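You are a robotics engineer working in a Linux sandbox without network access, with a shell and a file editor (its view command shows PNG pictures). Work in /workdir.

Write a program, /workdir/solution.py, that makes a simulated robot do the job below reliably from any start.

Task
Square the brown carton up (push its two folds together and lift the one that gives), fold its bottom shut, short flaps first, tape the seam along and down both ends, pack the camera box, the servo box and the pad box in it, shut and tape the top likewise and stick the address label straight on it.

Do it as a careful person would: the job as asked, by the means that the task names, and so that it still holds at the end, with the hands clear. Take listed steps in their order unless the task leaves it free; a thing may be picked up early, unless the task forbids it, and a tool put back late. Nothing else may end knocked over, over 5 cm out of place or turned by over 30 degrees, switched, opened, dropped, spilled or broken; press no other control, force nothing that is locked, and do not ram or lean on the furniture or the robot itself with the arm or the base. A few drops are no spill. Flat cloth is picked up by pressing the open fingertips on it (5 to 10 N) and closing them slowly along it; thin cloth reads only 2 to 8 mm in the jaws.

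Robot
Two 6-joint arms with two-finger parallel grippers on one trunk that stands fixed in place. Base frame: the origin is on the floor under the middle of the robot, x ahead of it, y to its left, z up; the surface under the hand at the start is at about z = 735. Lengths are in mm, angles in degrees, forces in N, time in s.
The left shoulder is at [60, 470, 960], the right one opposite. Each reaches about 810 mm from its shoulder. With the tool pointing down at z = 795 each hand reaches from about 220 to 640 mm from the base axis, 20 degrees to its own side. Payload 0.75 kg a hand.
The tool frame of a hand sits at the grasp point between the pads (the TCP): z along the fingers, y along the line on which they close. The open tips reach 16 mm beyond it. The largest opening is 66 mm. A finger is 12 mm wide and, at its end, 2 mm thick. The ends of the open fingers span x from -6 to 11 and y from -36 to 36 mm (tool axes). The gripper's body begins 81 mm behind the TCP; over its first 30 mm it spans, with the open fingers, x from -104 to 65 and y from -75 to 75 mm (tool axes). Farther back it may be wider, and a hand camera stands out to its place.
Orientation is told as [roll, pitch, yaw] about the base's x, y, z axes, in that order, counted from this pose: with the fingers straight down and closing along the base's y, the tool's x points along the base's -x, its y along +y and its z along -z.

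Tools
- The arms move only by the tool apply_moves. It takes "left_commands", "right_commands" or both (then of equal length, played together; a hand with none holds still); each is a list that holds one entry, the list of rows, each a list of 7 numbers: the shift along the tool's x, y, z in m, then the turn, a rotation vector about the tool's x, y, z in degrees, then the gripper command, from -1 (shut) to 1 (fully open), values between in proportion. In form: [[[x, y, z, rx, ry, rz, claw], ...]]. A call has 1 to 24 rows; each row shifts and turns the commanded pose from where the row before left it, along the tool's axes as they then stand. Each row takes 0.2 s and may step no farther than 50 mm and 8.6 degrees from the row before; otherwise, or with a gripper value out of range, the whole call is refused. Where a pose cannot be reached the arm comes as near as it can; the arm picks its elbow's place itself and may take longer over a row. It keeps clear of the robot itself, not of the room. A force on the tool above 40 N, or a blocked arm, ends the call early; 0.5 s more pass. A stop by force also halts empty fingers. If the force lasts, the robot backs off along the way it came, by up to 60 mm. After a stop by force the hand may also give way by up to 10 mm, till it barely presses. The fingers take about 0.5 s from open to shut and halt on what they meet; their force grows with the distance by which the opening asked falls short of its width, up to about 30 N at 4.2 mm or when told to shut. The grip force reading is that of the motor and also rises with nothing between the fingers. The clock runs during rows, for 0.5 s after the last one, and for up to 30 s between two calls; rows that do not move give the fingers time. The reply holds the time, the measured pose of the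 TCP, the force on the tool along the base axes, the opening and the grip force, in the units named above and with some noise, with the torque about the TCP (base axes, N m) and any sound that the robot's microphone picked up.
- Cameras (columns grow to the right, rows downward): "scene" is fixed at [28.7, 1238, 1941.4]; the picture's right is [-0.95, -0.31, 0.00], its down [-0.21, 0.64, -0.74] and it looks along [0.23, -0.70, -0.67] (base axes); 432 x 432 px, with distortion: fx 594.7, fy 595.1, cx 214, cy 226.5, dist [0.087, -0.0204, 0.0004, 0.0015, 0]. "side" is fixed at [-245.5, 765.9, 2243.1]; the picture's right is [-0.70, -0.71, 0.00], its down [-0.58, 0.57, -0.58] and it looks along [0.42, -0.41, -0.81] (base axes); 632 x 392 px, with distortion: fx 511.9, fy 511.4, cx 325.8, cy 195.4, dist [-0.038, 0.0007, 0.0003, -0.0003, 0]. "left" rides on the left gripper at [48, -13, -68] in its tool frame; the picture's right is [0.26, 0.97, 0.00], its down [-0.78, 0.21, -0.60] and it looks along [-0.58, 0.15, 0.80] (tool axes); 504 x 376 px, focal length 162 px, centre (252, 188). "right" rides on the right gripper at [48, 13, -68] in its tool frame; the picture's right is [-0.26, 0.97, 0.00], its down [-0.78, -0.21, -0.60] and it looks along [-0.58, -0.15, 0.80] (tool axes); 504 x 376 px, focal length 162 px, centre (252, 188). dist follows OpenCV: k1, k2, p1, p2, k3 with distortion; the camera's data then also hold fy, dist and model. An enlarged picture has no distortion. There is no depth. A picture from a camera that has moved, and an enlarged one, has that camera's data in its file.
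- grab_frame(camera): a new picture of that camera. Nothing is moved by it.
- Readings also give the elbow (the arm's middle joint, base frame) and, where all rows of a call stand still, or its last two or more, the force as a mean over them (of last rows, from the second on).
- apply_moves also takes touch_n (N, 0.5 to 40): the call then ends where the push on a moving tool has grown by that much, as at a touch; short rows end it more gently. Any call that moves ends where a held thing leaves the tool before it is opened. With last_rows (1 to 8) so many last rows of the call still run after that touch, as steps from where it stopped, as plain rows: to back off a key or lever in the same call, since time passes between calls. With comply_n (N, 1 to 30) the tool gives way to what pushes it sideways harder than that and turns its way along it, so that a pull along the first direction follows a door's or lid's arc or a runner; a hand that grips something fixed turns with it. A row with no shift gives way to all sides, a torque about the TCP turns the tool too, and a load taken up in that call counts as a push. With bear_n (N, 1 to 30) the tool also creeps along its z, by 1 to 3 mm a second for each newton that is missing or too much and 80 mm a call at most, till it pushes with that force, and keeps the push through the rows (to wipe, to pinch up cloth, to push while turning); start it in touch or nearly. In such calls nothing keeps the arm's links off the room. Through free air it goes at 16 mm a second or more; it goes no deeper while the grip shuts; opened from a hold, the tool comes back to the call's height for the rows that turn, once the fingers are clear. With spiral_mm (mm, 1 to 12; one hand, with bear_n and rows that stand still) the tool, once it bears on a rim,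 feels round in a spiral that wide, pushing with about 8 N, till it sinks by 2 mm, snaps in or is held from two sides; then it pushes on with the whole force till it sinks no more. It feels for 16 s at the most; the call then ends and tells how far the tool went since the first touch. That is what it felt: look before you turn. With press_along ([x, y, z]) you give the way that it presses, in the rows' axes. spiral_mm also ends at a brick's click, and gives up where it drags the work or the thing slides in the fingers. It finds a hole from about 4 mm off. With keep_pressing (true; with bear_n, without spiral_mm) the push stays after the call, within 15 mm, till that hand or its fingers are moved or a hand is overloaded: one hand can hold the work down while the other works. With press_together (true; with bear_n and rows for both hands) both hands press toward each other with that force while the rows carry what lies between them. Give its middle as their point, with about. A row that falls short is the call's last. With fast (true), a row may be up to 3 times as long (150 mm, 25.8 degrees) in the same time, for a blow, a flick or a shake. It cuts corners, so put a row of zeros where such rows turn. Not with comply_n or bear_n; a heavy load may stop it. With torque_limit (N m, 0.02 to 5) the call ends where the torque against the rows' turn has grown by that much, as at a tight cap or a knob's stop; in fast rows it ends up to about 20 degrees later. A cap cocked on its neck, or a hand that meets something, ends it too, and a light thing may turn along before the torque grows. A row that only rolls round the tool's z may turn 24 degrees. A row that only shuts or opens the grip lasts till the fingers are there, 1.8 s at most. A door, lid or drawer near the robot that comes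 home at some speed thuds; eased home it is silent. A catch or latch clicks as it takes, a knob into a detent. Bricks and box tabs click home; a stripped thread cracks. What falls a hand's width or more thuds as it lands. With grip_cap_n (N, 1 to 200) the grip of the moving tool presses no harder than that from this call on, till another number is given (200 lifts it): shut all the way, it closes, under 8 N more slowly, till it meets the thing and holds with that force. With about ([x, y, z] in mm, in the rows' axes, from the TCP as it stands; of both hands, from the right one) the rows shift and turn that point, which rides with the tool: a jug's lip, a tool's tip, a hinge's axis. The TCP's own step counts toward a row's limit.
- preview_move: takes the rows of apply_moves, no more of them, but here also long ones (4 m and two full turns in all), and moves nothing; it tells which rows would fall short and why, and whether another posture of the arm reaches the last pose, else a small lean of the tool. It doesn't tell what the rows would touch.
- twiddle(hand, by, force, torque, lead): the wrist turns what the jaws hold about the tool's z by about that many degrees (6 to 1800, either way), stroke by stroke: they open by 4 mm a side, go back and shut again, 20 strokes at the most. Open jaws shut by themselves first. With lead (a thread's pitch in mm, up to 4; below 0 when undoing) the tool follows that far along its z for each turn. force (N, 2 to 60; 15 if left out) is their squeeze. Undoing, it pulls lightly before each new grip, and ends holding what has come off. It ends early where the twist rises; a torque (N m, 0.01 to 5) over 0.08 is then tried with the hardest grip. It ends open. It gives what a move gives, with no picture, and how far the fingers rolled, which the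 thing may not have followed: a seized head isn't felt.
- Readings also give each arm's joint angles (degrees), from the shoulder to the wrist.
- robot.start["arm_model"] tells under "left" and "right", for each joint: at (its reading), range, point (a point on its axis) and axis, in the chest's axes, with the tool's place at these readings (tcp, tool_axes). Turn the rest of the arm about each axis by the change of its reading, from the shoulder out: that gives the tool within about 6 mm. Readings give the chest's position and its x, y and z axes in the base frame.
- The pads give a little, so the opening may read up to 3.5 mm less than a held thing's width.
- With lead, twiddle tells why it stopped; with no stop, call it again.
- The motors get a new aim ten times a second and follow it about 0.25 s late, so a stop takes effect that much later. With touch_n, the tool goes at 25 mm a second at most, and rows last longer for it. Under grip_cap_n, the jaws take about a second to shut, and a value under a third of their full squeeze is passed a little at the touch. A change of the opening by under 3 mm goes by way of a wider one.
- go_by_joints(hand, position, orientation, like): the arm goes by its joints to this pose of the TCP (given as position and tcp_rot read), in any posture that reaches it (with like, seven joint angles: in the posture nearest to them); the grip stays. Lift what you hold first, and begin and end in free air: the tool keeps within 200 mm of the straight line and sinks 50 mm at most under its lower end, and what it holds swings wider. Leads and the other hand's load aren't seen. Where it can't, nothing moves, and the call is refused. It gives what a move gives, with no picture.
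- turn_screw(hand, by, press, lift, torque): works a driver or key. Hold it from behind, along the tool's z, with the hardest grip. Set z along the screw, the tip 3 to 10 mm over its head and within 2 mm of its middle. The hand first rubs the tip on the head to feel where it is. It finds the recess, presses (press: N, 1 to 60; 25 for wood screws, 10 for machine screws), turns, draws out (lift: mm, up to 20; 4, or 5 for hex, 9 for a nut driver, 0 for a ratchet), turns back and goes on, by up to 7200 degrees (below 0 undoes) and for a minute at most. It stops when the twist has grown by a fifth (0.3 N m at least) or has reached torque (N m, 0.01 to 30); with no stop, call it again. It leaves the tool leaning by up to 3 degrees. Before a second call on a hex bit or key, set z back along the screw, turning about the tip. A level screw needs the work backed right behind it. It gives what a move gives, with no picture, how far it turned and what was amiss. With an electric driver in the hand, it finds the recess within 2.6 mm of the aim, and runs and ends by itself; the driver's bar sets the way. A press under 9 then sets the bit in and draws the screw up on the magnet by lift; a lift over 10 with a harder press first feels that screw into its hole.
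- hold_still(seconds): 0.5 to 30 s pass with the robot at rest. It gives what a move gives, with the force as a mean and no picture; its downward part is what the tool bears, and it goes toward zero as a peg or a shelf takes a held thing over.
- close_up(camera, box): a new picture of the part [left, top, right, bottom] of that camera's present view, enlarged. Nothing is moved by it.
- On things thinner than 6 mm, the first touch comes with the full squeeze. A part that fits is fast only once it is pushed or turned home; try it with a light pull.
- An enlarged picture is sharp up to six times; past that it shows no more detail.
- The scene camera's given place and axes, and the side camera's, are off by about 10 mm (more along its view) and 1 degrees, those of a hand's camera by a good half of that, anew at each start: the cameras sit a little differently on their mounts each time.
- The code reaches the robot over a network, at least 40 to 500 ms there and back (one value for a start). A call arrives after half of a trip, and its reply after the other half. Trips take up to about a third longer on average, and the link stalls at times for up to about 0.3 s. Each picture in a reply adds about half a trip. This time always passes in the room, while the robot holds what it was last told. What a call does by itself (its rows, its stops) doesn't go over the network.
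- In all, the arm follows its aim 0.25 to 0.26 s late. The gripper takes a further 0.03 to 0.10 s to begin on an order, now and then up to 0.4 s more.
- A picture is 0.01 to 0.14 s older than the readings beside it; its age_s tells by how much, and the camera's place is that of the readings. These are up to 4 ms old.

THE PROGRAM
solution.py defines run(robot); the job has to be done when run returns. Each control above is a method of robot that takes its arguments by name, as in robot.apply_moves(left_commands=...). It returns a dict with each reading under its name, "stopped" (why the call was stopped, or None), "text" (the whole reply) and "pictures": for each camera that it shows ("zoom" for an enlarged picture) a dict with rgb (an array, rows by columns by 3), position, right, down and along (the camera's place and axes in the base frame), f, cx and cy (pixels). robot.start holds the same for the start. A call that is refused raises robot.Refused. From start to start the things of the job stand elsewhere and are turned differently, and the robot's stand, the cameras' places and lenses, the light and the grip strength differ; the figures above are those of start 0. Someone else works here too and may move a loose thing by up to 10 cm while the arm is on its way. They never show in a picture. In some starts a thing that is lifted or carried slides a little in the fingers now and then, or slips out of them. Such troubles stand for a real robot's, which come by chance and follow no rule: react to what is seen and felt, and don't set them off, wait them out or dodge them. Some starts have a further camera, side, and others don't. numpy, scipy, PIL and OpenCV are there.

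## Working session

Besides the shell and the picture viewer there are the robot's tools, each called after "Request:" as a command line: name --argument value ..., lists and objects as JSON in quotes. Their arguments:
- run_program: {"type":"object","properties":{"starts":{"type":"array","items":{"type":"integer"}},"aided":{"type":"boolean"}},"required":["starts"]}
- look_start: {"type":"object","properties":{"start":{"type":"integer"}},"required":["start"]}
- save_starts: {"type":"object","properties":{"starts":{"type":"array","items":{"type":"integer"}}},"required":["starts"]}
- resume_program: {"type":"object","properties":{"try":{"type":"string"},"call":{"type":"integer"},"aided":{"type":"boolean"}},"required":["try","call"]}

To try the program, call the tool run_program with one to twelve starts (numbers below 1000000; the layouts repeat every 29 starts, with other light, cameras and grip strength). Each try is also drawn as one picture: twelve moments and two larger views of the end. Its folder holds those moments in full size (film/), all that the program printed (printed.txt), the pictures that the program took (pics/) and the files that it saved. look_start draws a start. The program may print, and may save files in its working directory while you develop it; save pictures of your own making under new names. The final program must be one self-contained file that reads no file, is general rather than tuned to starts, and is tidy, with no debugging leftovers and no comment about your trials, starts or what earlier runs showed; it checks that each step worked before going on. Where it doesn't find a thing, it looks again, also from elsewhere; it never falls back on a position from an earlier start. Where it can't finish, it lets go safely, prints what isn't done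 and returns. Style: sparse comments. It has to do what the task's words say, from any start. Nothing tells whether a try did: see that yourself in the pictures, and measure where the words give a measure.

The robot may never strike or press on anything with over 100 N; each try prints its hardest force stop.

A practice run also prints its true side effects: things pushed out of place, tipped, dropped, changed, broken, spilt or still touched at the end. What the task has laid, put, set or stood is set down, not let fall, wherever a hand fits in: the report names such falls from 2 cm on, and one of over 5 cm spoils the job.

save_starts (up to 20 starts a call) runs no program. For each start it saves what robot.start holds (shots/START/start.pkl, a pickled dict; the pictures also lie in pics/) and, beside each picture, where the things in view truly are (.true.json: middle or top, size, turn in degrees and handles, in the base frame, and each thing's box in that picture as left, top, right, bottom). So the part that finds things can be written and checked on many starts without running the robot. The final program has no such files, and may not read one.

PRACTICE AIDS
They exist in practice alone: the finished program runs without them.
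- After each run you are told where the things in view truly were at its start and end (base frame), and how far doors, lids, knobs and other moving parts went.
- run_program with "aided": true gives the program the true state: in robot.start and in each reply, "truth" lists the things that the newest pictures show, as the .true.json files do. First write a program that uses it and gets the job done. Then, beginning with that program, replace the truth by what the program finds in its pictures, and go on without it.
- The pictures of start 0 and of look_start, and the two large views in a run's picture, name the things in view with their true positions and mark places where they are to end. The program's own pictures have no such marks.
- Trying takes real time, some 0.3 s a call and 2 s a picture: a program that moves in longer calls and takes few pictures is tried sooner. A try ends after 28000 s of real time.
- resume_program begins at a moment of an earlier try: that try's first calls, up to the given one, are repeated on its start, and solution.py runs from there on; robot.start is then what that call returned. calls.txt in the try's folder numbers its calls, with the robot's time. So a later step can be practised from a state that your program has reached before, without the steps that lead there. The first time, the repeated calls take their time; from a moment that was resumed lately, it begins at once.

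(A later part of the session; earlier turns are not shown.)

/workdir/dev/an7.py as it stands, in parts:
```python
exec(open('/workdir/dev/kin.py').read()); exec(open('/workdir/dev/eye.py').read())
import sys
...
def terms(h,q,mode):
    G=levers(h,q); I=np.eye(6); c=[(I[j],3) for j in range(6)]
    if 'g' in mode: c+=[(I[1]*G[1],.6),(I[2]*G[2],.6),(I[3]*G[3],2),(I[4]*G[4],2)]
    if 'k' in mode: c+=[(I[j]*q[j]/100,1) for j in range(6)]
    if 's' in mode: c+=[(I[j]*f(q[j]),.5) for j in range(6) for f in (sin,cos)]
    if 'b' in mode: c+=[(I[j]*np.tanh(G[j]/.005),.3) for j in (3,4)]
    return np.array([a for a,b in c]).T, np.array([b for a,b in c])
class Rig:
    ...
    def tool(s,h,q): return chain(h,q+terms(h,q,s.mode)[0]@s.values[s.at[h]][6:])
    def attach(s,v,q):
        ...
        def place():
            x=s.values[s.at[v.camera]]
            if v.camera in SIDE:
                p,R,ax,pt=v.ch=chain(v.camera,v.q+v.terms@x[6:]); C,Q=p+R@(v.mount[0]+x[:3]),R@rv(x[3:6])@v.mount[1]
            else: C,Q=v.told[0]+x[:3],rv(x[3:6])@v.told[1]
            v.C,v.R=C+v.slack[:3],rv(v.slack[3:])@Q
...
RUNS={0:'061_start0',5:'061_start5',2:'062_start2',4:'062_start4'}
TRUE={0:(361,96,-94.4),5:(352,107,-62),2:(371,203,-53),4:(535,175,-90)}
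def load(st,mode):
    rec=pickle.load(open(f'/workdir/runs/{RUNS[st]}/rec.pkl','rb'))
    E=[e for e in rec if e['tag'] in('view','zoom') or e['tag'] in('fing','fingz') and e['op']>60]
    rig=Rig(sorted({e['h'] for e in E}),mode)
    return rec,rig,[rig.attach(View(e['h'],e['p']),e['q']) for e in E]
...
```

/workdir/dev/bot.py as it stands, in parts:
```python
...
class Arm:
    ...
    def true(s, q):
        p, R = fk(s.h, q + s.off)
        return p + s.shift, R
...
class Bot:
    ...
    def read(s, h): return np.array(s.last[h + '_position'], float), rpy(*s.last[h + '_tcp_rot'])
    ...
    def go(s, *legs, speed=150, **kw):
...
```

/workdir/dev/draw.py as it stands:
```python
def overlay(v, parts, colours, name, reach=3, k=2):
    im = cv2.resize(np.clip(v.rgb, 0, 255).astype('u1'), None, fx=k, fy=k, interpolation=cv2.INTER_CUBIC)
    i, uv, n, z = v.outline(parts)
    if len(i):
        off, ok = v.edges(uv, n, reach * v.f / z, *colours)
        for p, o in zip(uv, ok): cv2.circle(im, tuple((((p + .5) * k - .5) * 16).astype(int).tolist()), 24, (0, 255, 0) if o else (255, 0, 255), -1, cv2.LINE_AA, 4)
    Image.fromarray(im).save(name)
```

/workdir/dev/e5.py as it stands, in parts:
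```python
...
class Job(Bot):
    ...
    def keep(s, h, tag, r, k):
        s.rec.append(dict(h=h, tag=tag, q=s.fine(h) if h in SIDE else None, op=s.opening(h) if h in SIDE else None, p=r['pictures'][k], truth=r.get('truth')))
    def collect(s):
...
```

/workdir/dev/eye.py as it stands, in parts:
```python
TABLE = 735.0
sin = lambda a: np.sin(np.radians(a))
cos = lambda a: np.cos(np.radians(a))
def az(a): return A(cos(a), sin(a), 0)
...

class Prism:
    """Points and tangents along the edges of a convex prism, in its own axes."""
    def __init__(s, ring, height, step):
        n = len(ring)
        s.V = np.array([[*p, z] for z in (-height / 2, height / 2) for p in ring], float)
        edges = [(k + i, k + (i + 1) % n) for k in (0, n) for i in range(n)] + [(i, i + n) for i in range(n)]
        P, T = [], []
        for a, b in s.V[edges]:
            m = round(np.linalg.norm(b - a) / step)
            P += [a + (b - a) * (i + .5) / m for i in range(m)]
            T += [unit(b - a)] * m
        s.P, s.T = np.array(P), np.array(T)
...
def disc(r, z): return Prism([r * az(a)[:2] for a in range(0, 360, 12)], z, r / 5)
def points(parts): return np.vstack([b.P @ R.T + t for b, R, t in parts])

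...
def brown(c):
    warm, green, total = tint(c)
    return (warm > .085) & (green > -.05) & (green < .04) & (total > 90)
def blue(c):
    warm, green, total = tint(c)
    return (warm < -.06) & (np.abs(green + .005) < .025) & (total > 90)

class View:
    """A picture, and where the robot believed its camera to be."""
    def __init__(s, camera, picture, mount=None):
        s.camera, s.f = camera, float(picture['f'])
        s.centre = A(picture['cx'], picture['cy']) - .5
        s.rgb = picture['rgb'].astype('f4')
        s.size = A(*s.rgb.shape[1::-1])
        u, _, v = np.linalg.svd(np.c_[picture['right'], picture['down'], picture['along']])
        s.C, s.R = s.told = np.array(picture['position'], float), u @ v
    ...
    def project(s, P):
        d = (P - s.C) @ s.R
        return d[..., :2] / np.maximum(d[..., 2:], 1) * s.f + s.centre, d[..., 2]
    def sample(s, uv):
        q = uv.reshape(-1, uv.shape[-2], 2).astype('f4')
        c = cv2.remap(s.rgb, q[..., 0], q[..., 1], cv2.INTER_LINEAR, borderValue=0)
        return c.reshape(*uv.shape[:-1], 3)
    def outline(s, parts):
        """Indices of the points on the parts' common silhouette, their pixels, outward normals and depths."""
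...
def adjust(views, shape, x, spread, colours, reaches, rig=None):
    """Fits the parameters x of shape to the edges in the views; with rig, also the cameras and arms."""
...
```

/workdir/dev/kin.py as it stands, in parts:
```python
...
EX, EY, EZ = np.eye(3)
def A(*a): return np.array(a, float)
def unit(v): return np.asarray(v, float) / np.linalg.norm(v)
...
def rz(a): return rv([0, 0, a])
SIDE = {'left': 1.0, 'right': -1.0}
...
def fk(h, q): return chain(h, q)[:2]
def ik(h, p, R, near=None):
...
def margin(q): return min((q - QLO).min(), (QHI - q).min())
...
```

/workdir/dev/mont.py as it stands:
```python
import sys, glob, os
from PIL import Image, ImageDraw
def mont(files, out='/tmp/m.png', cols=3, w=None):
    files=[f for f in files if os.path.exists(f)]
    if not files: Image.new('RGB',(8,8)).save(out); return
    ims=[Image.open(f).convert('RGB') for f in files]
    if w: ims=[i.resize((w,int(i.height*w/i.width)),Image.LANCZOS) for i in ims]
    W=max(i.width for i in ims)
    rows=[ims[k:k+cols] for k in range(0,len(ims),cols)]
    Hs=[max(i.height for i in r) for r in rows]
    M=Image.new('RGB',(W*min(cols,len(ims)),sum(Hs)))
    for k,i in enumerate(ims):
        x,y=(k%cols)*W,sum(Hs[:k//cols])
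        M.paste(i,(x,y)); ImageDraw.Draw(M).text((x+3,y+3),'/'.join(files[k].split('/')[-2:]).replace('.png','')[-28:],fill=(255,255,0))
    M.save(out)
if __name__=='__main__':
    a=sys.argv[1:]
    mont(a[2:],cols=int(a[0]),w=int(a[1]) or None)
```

View /tmp/m.png

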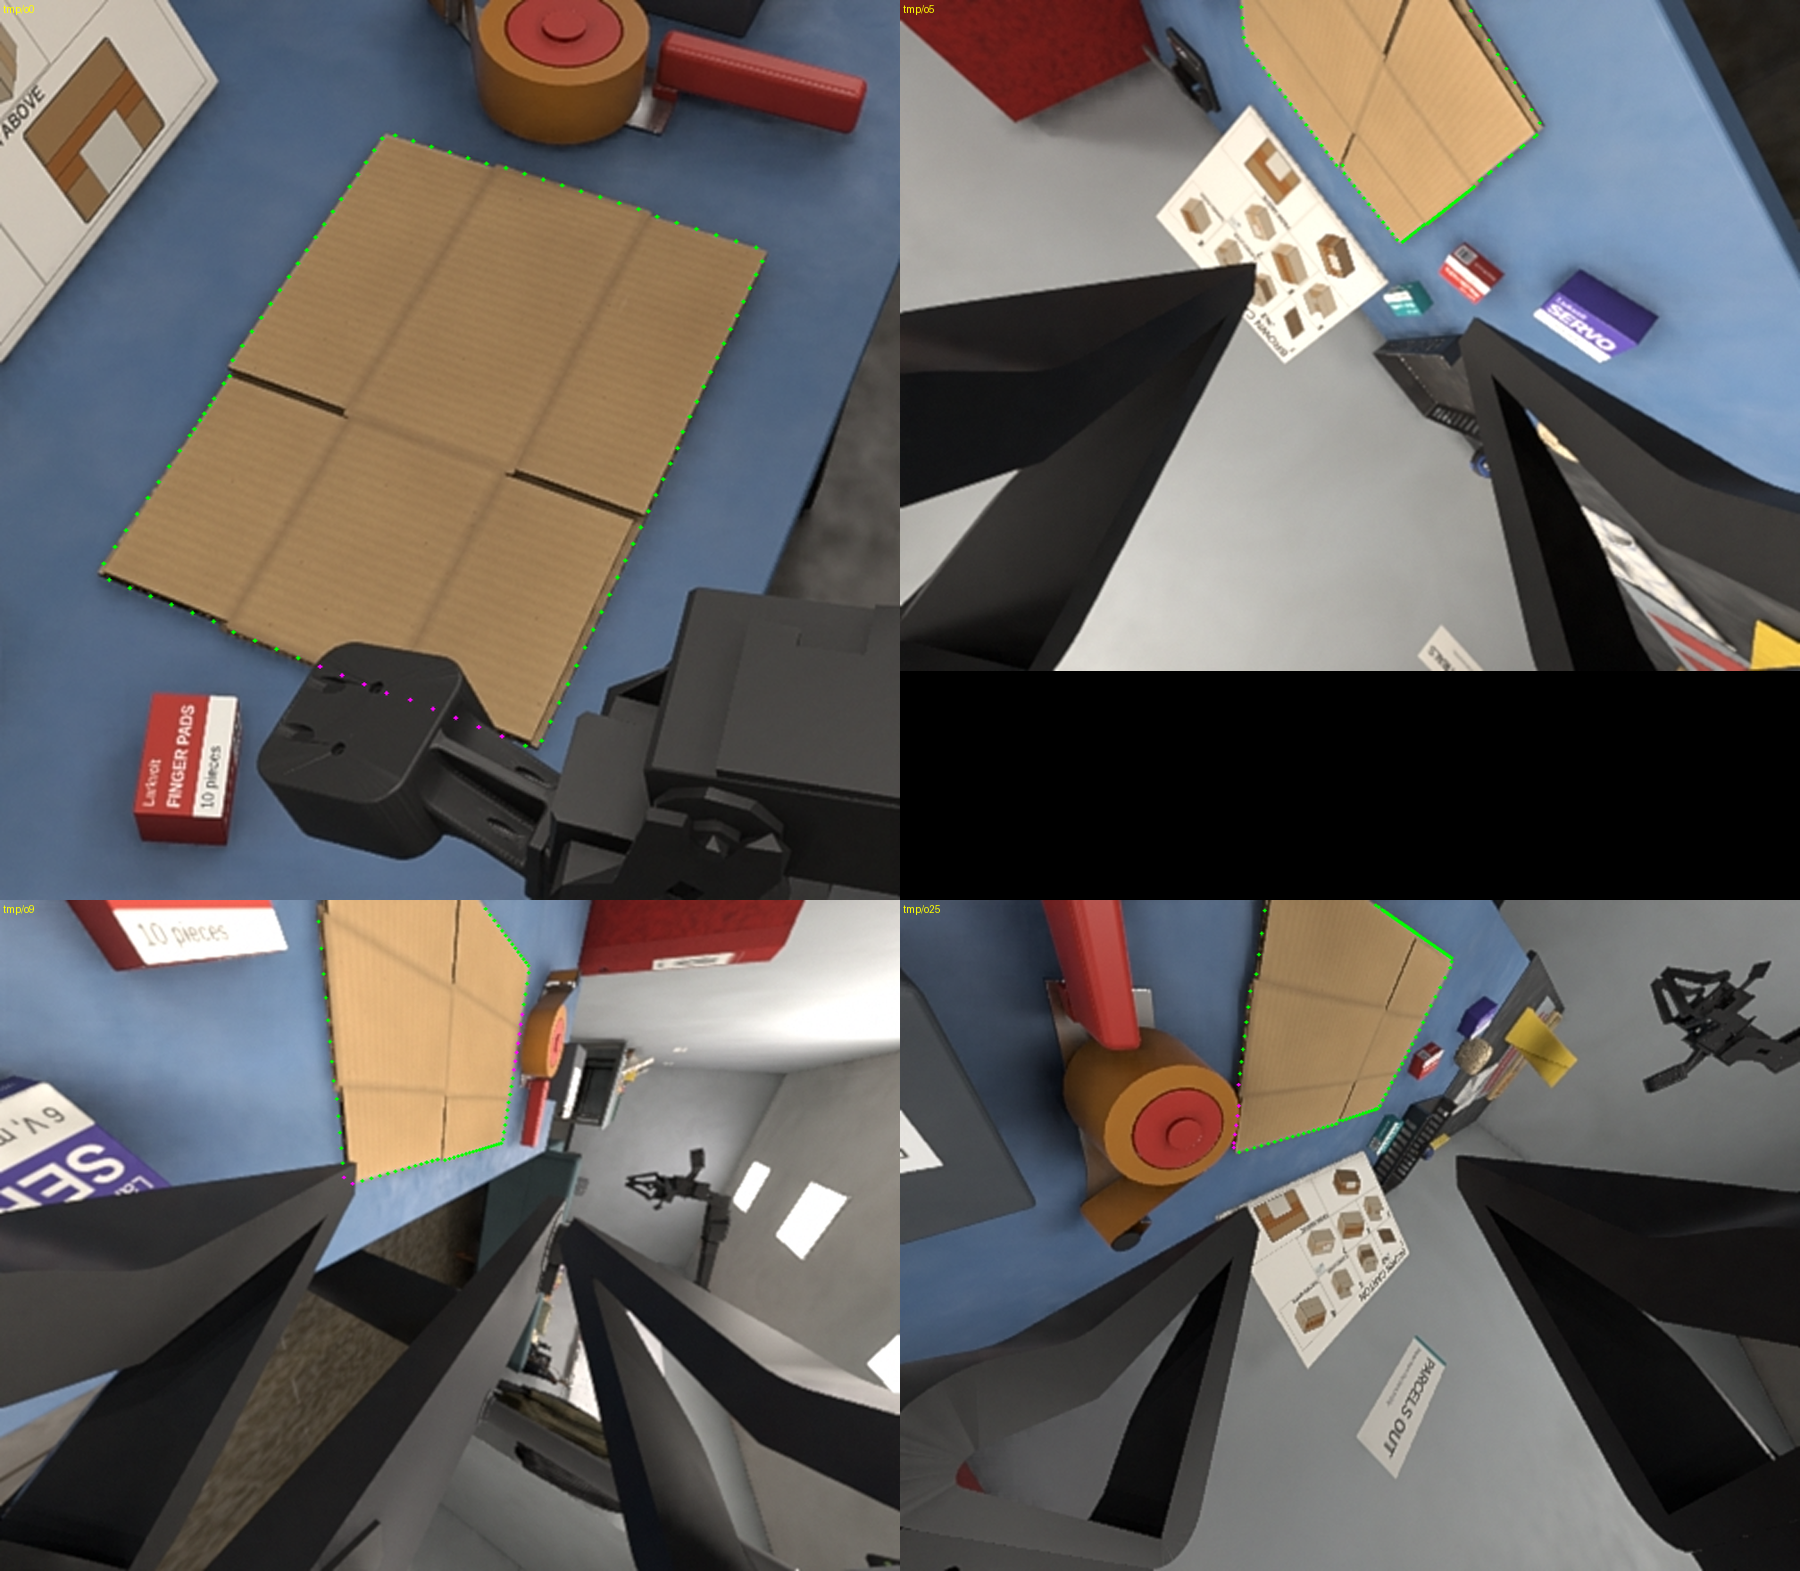

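```bash
cd /workdir; sed -i 's/c=\[(I\[j\],3) for j in range(6)\]/c=[(I[j],(.8,.6,.5,3,1.5,3)[j]) for j in range(6)]/' dev/an7.py; cat > /tmp/a.py <<'EOF'
__name__='x'
exec(open('/workdir/dev/an7.py').read())
rng=np.random.default_rng(0); ims=[]
def work(h):
    Q=[]
    while len(Q)<20:
        P=A(rng.uniform(330,520),rng.uniform(-80,150)*SIDE[h],rng.uniform(740,950)); l=rng.uniform(0,70)
        R=aim(az(rng.uniform(-120,30)*SIDE[h])*sin(l)-EZ*cos(l),az(rng.uniform(0,360))); q=ik(h,P,R)
        if margin(q)>3 and np.linalg.norm(fk(h,q)[0]-P)<1: Q.append(q)
    return Q
def aim(z,x):
    y=unit(np.cross(z,x)); return np.c_[np.cross(y,z),y,z]
W={h:work(h) for h in SIDE}
def tips(rig,x): return {h:np.array([(rig.tool(h,q)[0]-A(x[0],x[1],0))@rz(x[2]) for q in W[h]]) for h in SIDE}
for st in RUNS:
    rec,rig,views=load(st,'c'); go=lambda vs:adjust(vs,lying,[*TRUE[st],2],A(20,20,5,.01),(brown,blue),(40,25,12,6,3,2),rig)[0]
    x=go(views); ref=tips(rig,x); print(st,x-[*TRUE[st],2])
    for v in views:
        if v.f>300 and v.camera in SIDE:
            v.slack[:]=0; v.place(); p,R=v.ch[:2]; im=cv2.resize(v.rgb.astype('u1'),None,fx=2,fy=2,interpolation=cv2.INTER_CUBIC)
            for q in v.project(p+np.array([[a,b,16] for a in(-6,6) for b in(-33,33)])@R.T)[0]: cv2.circle(im,tuple((((q+.5)*2-.5)*16).astype(int).tolist()),40,(0,255,0),-1,cv2.LINE_AA,4)
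            ims.append(f'/tmp/t{len(ims)}.png'); Image.fromarray(im[100:520,100:908]).save(ims[-1])
    for N in (6,9,12):
        out=[]
        for k in range(3):
            rec,rig,views=load(st,'c'); vs=[v for v in views if v.camera not in SIDE]
            for h in SIDE:
                hv=[v for v in views if v.camera==h and v.f<300]; vs+=[hv[i] for i in rng.permutation(len(hv))[:N]]
            t=tips(rig,go(vs)); out+=[np.linalg.norm(t[h]-ref[h],axis=1).max() for h in SIDE]
        print('  ',N,np.array(out).round(1))
EOF
python3 /tmp/a.py; python3 dev/mont.py 2 700 /tmp/t?.png
```

```text
0 [1.17 3.31 0.29 0.  ]
   6 [3.8 0.8 1.4 0.8 4.4 2.5]
   9 [2.2 1.1 1.2 0.9 0.6 0.4]
   12 [0.6 0.3 0.8 0.5 0.6 0.4]
5 [-3.23  1.32 -0.43  0.  ]
   6 [1.1 1.3 2.8 0.9 1.2 1.6]
   9 [0.6 0.9 0.9 0.3 0.3 0.5]
   12 [0.5 0.3 0.6 0.6 0.3 0.3]
2 [ 1.66  3.39 -0.38  0.  ]
   6 [1.2 1.1 1.7 1.1 0.8 0.8]
   9 [0.4 1.8 1.1 1.8 1.5 0.8]
   12 [0.5 0.3 0.8 0.4 0.9 0.6]
4 [0.15 5.98 0.69 0.  ]
   6 [1.2 1.  0.9 1.2 0.7 0.9]
   9 [0.8 0.2 0.5 0.4 0.4 0.6]
   12 [0.1 0.3 0.4 0.7 0.6 0.7]
```

View /tmp/m.png

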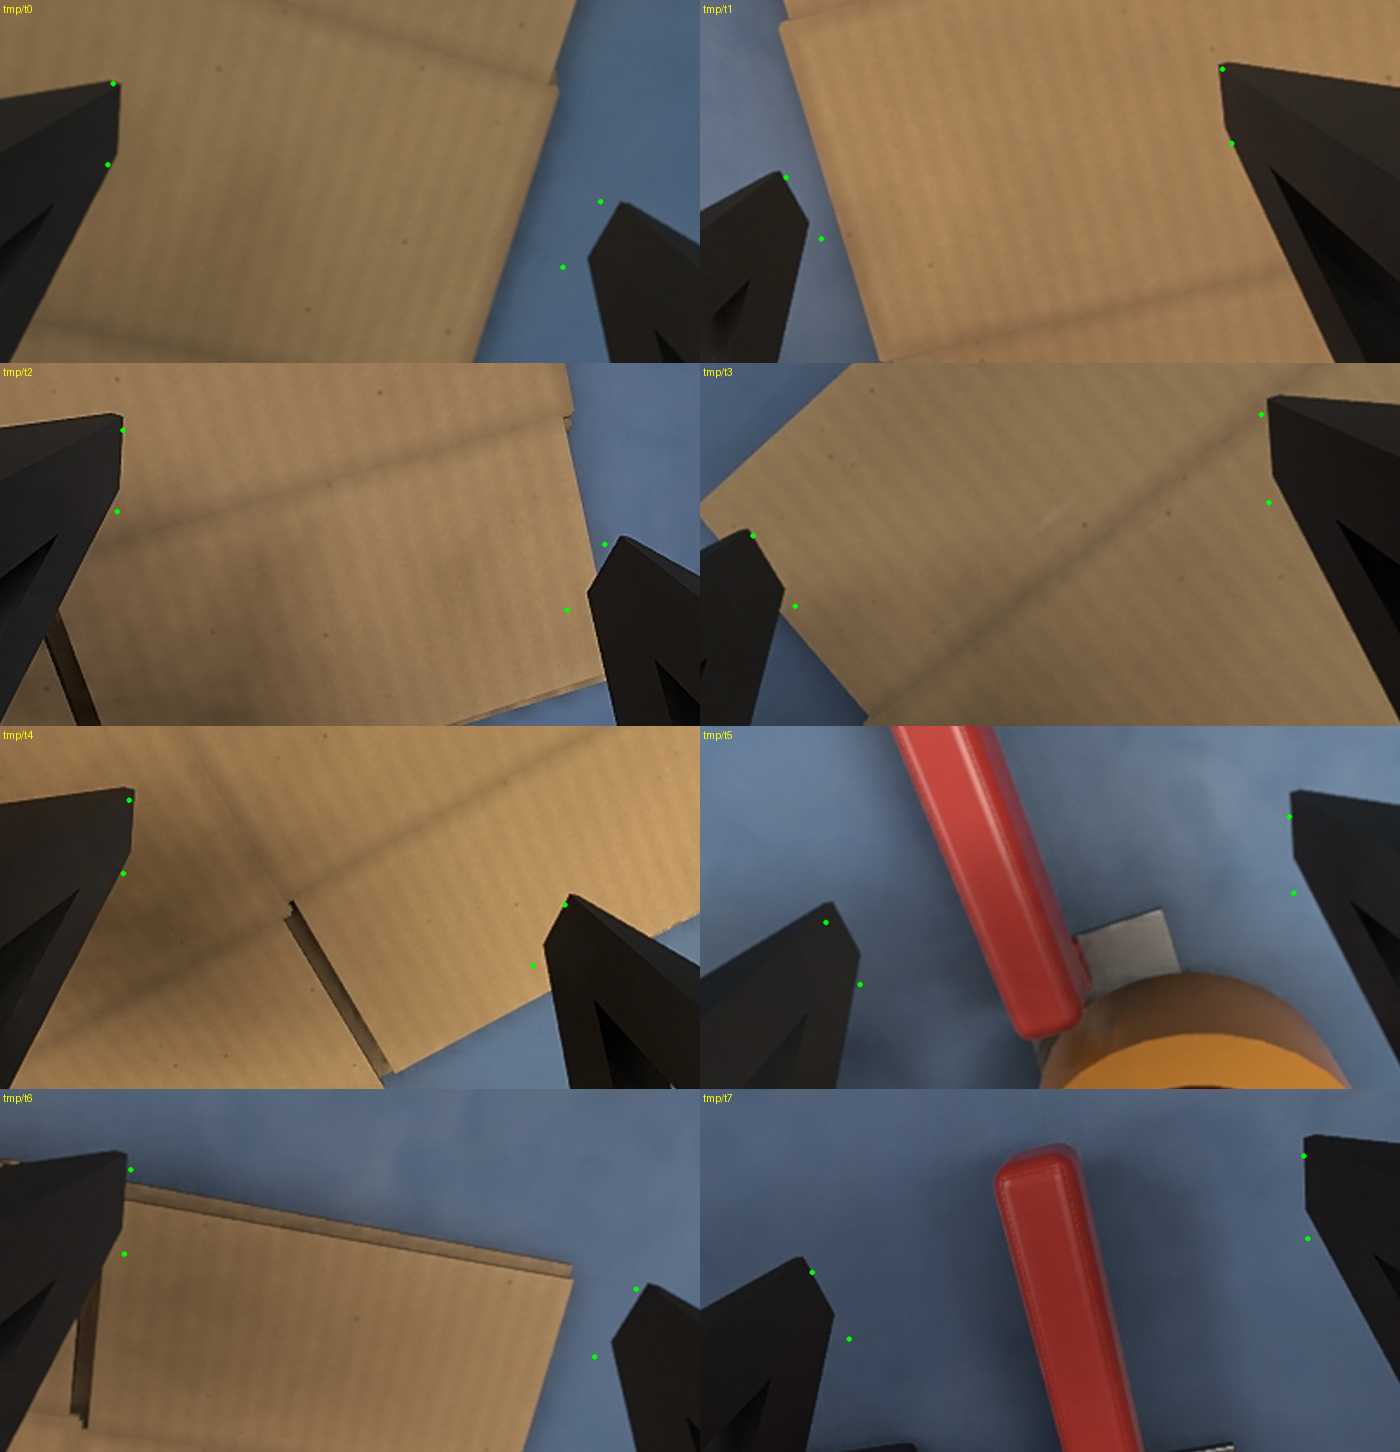

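```bash
cd /workdir; python3 - <<'EOF'
s=open('dev/eye.py').read()
old=s[s.index('class Prism:'):s.index('def points(')]
new='''class Solid:
    """Points and tangents along the edges of a convex solid between two rings, in its own axes."""
    def __init__(s, lower, upper, step):
        n = len(lower)
        s.V = np.array([*lower, *upper], float)
        edges = [(k + i, k + (i + 1) % n) for k in (0, n) for i in range(n)] + [(i, i + n) for i in range(n)]
        P, T = [], []
        for a, b in s.V[edges]:
            m = round(np.linalg.norm(b - a) / step)
            P += [a + (b - a) * (i + .5) / m for i in range(m)]
            T += [unit(b - a)] * m
        s.P, s.T = np.array(P), np.array(T)
def ring(x0, x1, y0, y1, z): return [(x0, y0, z), (x1, y0, z), (x1, y1, z), (x0, y1, z)]
def block(x, y, z, step=10): return Solid(*[ring(-x / 2, x / 2, -y / 2, y / 2, k * z / 2) for k in (-1, 1)], step)
def disc(r, z): return Solid(*[[r * az(a) + k * z / 2 * EZ for a in range(0, 360, 12)] for k in (-1, 1)], r / 5)
'''
s=s.replace(old,new)
s=s.replace("class View:","def black(c): return (c.sum(-1) < 200) & (np.ptp(c, axis=-1) < 8 + .2 * c.max(-1))\nclass View:")
open('dev/eye.py','w').write(s)
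EOF
cat > /tmp/a.py <<'EOF'
__name__='x'
exec(open('/workdir/dev/an7.py').read()); exec(open('/workdir/dev/draw.py').read())
from scipy.optimize import least_squares
C=[]
for st in RUNS:
    rec,rig,views=load(st,'c'); adjust(views,lying,[*TRUE[st],2],A(20,20,5,.01),(brown,blue),(40,25,12,6,3,2),rig)
    for h in SIDE:
        vs=[rig.attach(View(h,e['p']),e['q']) for e in rec if e['h']==h and e['tag']=='fingz' and e['op']>20]
        for v,e in zip(vs,[e for e in rec if e['h']==h and e['tag']=='fingz' and e['op']>20]): v.place(); v.op=e['op']
        C.append(vs)
base=Solid(ring(-5,5,0,1,16),ring(-15,15,0,13,-14),2)
W=np.linalg.lstsq(np.c_[base.V,base.V[:,0]*base.V[:,2],base.V[:,1]*base.V[:,2]].T,np.zeros(5),rcond=None)
def finger(sh):
    a,t,k1,k2,k3,dl=sh; V=np.array(ring(-a,a,dl,dl+t,16)+ring(-a-30*k1,a+30*k2,dl,dl+t+30*k3,-14))
    f=Solid.__new__(Solid); f.V=V; P=[];T=[]
    for (i,j),m in (((0,1),5),((0,4),14),((1,5),14),((2,6),14),((3,7),14)):
        P+=[V[i]+(V[j]-V[i])*(k+.5)/m for k in range(m)]; T+=[unit(V[j]-V[i])]*m
    f.P,f.T=np.array(P),np.array(T); return f
def parts(v,f,d):
    p,R=v.ch[:2]; R=R@rz(d[3])
    return [(f,R@np.diag([1,g,1]),p+R@(d[:3]+g*v.op/2*EY)) for g in (1,-1)]
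x=np.r_[5,1,.34,.34,.4,.5,np.zeros(4*len(C))]; col=(black,lambda c:~black(c))
for reach in (5,3,2,1,.7):
    M=[]; f=finger(x[:6])
    for i,vs in enumerate(C):
        for v in vs:
            k,uv,n,z=v.outline(parts(v,f,x[6+4*i:10+4*i])); off,ok=v.edges(uv,n,reach*v.f/z,*col); M.append((i,v,k[ok],(uv+off[:,None]*n)[ok],n[ok]))
    def res(x):
        f=finger(x[:6]); return np.concatenate([((v.project(points(parts(v,f,x[6+4*i:10+4*i]))[k])[0]-t)*n).sum(1) for i,v,k,t,n in M]+[x[6:]*.05])
    r=least_squares(res,x,loss='cauchy',f_scale=reach); x=r.x
print(x[:6],len(r.fun),np.median(np.abs(r.fun))); print(x[6:].reshape(-1,4))
for i in range(4): overlay(C[2*i+i%2][0],parts(C[2*i+i%2][0],finger(x[:6]),x[6+4*(2*i+i%2):10+4*(2*i+i%2)]),col,f'/tmp/o{i}.png',1,1)
EOF
python3 /tmp/a.py; python3 dev/mont.py 4 450 /tmp/o[0-3].png
```

```text
Traceback (most recent call last):
  File "/tmp/a.py", line 27, in <module>
    k,uv,n,z=v.outline(parts(v,f,x[6+4*i:10+4*i])); off,ok=v.edges(uv,n,reach*v.f/z,*col); M.append((i,v,k[ok],(uv+off[:,None]*n)[ok],n[ok]))
                                                           ~~~~~~~^^^^^^^^^^^^^^^^^^^^^^^
  File "<string>", line 79, in edges
  File "<string>", line 53, in sample
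cv2.error: OpenCV(4.12.0) /io/opencv/modules/imgproc/src/imgwarp.cpp:1703: error: (-215:Assertion failed) !_map1.empty() in function 'remap'
```

View /tmp/m.png

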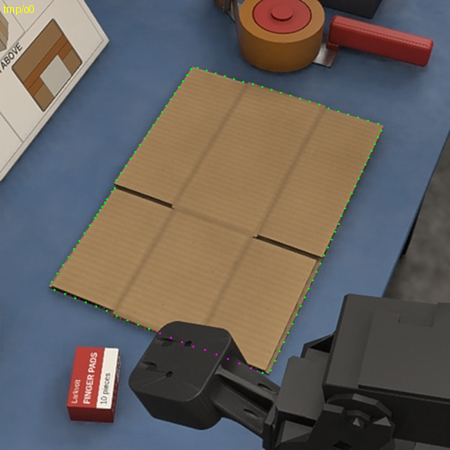

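```bash
cd /workdir; python3 - <<'EOF'
s=open('/tmp/a.py').read()
s=s.replace("+[x[6:]*.05])","+[x[6:]*.2,(x[:6]-A(5,1,.34,.34,.4,.5))/A(2,1,.2,.2,.2,1)])").replace("x=r.x\n","x=r.x; print(x[:6],[len(m[2]) for m in M])\n")
open('/tmp/a.py','w').write(s)
EOF
python3 /tmp/a.py; python3 dev/mont.py 4 450 /tmp/o[0-3].png
```

```text
[ 5.32 -2.23  0.16  0.2   0.46  1.02] [60, 65, 63, 62, 61, 67, 57, 74, 64, 66, 62, 66, 57, 68, 53, 66]Traceback (most recent call last):
  File "/tmp/a.py", line 27, in <module>
    k,uv,n,z=v.outline(parts(v,f,x[6+4*i:10+4*i])); off,ok=v.edges(uv,n,reach*v.f/z,*col); M.append((i,v,k[ok],(uv+off[:,None]*n)[ok],n[ok]))
                                                           ~~~~~~~^^^^^^^^^^^^^^^^^^^^^^^
  File "<string>", line 79, in edges
  File "<string>", line 53, in sample
cv2.error: OpenCV(4.12.0) /io/opencv/modules/imgproc/src/imgwarp.cpp:1703: error: (-215:Assertion failed) !_map1.empty() in function 'remap'
```

View /tmp/m.png

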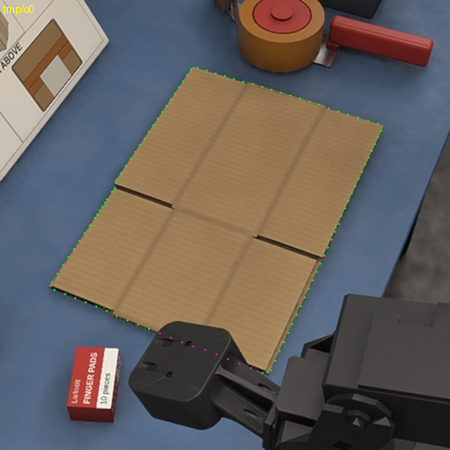

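```bash
cd /workdir; sed -i 's/print(x\[:6\],\[len(m\[2\]) for m in M\])/print(x,[len(m[2]) for m in M])/' /tmp/a.py; python3 /tmp/a.py 2>&1 | head -5
```

```text
[ 5.32 -2.23  0.16  0.2   0.46  1.02  1.84  1.66  0.57 -0.52  1.25 -0.89  3.05  0.13  2.98  0.47  0.88  0.22  2.16  0.35  1.66 -1.21  1.76  0.47  3.35 -0.06  2.46  0.9   4.08 -0.85  2.93 -0.32  0.8
  1.14  3.04  0.03  1.79  0.01] [60, 65, 63, 62, 61, 67, 57, 74, 64, 66, 62, 66, 57, 68, 53, 66]
Traceback (most recent call last):
  File "/tmp/a.py", line 27, in <module>
    k,uv,n,z=v.outline(parts(v,f,x[6+4*i:10+4*i])); off,ok=v.edges(uv,n,reach*v.f/z,*col); M.append((i,v,k[ok],(uv+off[:,None]*n)[ok],n[ok]))
```

```bash
cd /workdir; sed -i 's/A(2,1,.2,.2,.2,1)\])/A(2,.01,.2,.2,.2,1)])/; s/print(x,\[len(m\[2\]) for m in M\])/pass/; s/x\[6:\]\*.2,/x[6:]*.05,/' /tmp/a.py; sed -i "s/'\/tmp\/o{i}.png',1,1)/'\/tmp\/o{i}.png',1,2)/" /tmp/a.py; python3 /tmp/a.py; python3 dev/mont.py 2 800 /tmp/o[0-3].png
```

```text
Traceback (most recent call last):
  File "/tmp/a.py", line 27, in <module>
    k,uv,n,z=v.outline(parts(v,f,x[6+4*i:10+4*i])); off,ok=v.edges(uv,n,reach*v.f/z,*col); M.append((i,v,k[ok],(uv+off[:,None]*n)[ok],n[ok]))
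                                                           ~~~~~~~^^^^^^^^^^^^^^^^^^^^^^^
  File "<string>", line 79, in edges
  File "<string>", line 53, in sample
cv2.error: OpenCV(4.12.0) /io/opencv/modules/imgproc/src/imgwarp.cpp:1703: error: (-215:Assertion failed) !_map1.empty() in function 'remap'
```

View /tmp/m.png

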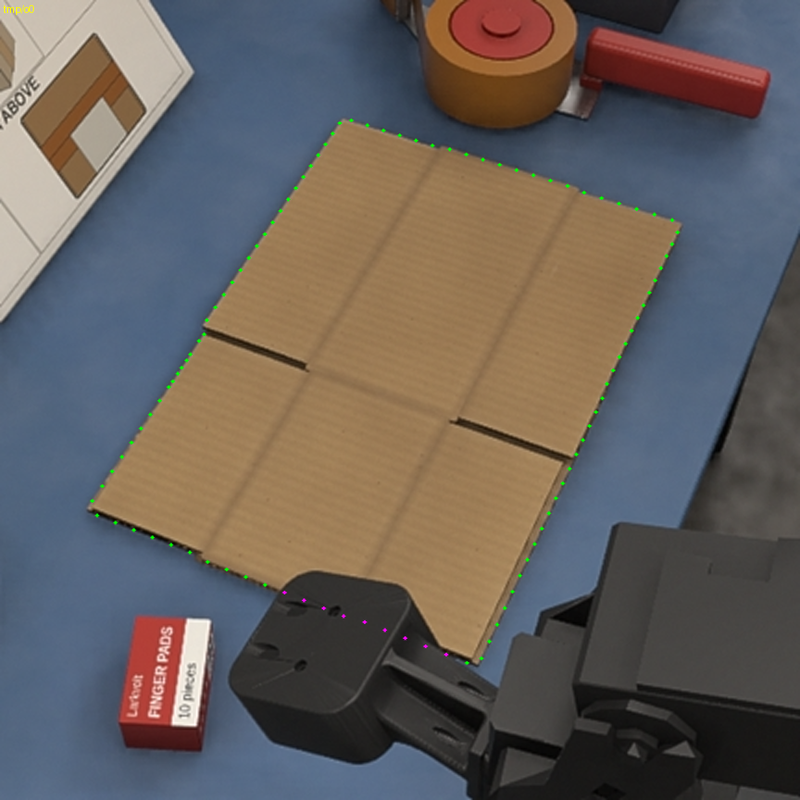

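```bash
cd /workdir; rm /tmp/o?.png; sed -i 's/a,t,k1,k2,k3,dl=sh;/a,t,k1,k2,k3,dl=sh; t=1;/; s/for reach in (5,3,2,1,.7)/for reach in (4,3,2,2,1,1,.7)/' /tmp/a.py; python3 /tmp/a.py && python3 dev/mont.py 2 700 /tmp/o[0-3].png
```

```text
[5.11 1.   0.17 0.21 0.41 0.26] 1002 0.40422472119359765
[[ 2.31  1.6  -1.4  -0.36]
 [ 1.83 -0.68  1.08  0.63]
 [ 3.27  0.45 -0.81  0.14]
 [ 2.58  0.36  0.13 -0.85]
 [ 2.06  0.55  2.34  0.14]
 [ 2.5   0.72  3.27 -0.47]
 [ 2.9  -0.31 -0.28  0.65]
 [ 3.19 -0.04  0.44 -0.01]]
```

View /tmp/m.png

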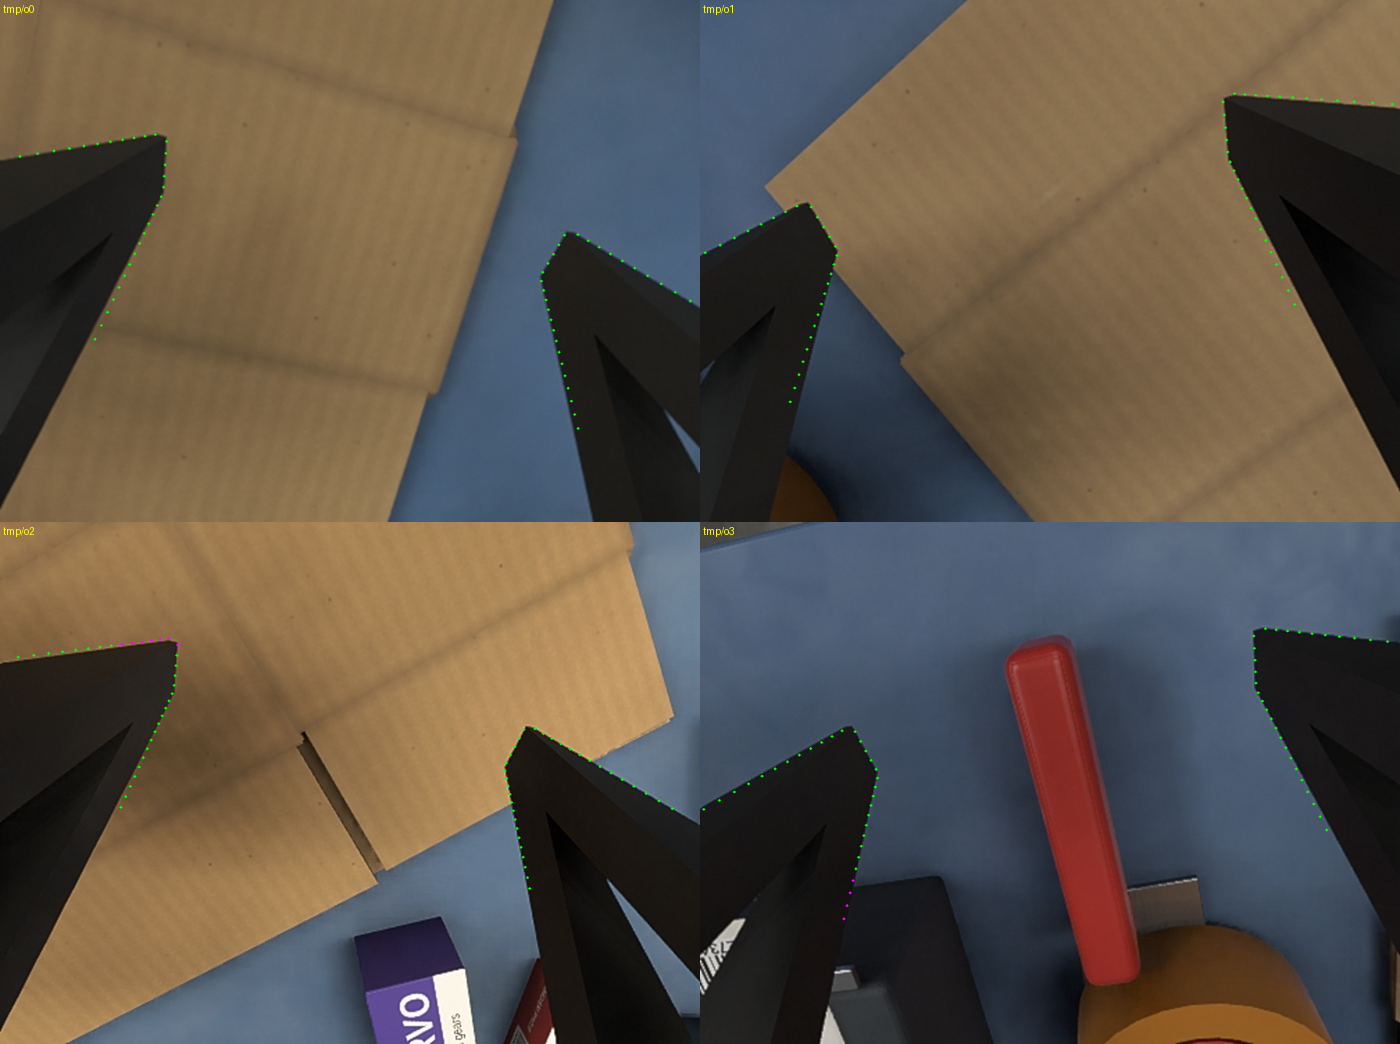

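```bash
cd /workdir; cat > dev/maps.py <<'EOF'
exec(open('/workdir/dev/kin.py').read()); exec(open('/workdir/dev/eye.py').read())
import sys,json,glob
def startviews(n):
    s=pickle.load(open(f'/workdir/shots/{n}/start.pkl','rb')); out=[]
    for k,p in s['pictures'].items():
        p=dict(p)
        if 'dist' in p:
            K=np.array([[p['f'],0,p['cx']-.5],[0,p['fy'],p['cy']-.5],[0,0,1]]); K2=K.copy(); K2[1,1]=p['f']; p['rgb']=cv2.undistort(p['rgb'],K,np.array(p['dist']),None,K2)
        out.append(View(k,p))
    return out
if __name__=='__main__':
  for n in map(int,sys.argv[1:]):
    V=[v for v in startviews(n) if v.camera not in SIDE]
    X,Y=np.meshgrid(np.arange(900,150,-2.),np.arange(700,-650,-2.),indexing='ij'); P=np.stack([X,Y,0*X+TABLE],-1)
    C=np.array([v.sample(v.project(P)[0]) for v in V]); sc=blue(C)*3+brown(C)*2+np.minimum(C.sum(-1)/800,.9)
    im=np.take_along_axis(C,sc.argmax(0)[None,...,None],0)[0].astype('u1').copy()
    px=lambda p:(int((700-p[1])/2),int((900-p[0])/2))
    for x in range(200,900,100): cv2.line(im,px((x,700)),px((x,-650)),(90,90,90),1); cv2.putText(im,str(x),px((x,700)),0,.4,(255,255,0))
    for y in range(-600,700,100): cv2.line(im,px((900,y)),px((150,y)),(90,90,90),1); cv2.putText(im,str(y),px((160,y)),0,.4,(255,255,0))
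    e=az(-34); w=np.cross(EZ,e); cv2.polylines(im,[np.array([px(A(415,10,0)+a*113*e+b*78*w) for a,b in((1,1),(1,-1),(-1,-1),(-1,1))])],True,(0,255,0),1)
    Image.fromarray(im).save(f'/tmp/map{n}.png')
EOF
python3 dev/maps.py 1 9 12 16 17 18 8 15 11 && python3 dev/mont.py 3 660 /tmp/map{1,9,12,16,17,18,8,15,11}.png; grep -h -o '"name": "leaflet[^}]*' shots/16/pics/*.json | head -1; python3 -c "
import json,glob
T={}
for f in glob.glob('/workdir/shots/16/pics/*.true.json')+glob.glob('/workdir/shots/4/pics/*.true.json'):
    for t in json.load(open(f))['things']: T[t['name']]=t
for k in ('leaflet','red tape gun'): print(T[k])"
```

```text
"name": "leaflet", "centre": [691.0, 29.0, 868.0], "size": [420.0, 193.0, 265.0], "yaw": -89.0, "tilt": 0, "foot_top_z": [735.0, 1000.0], "box": [38, 165, 246, 354]
{'name': 'leaflet', 'centre': [691.0, 29.0, 868.0], 'size': [420.0, 193.0, 265.0], 'yaw': -89.0, 'tilt': 0, 'foot_top_z': [735.0, 1000.0], 'box': [38, 165, 246, 354]}
{'name': 'red tape gun', 'centre': [544.0, -186.0, 764.0], 'size': [307.0, 125.0, 58.0], 'yaw': 2.0, 'tilt': 0, 'foot_top_z': [735.0, 793.0], 'handles': [[451.0, -207.0, 764.0]], 'box': [0, 146, 43, 175]}
```

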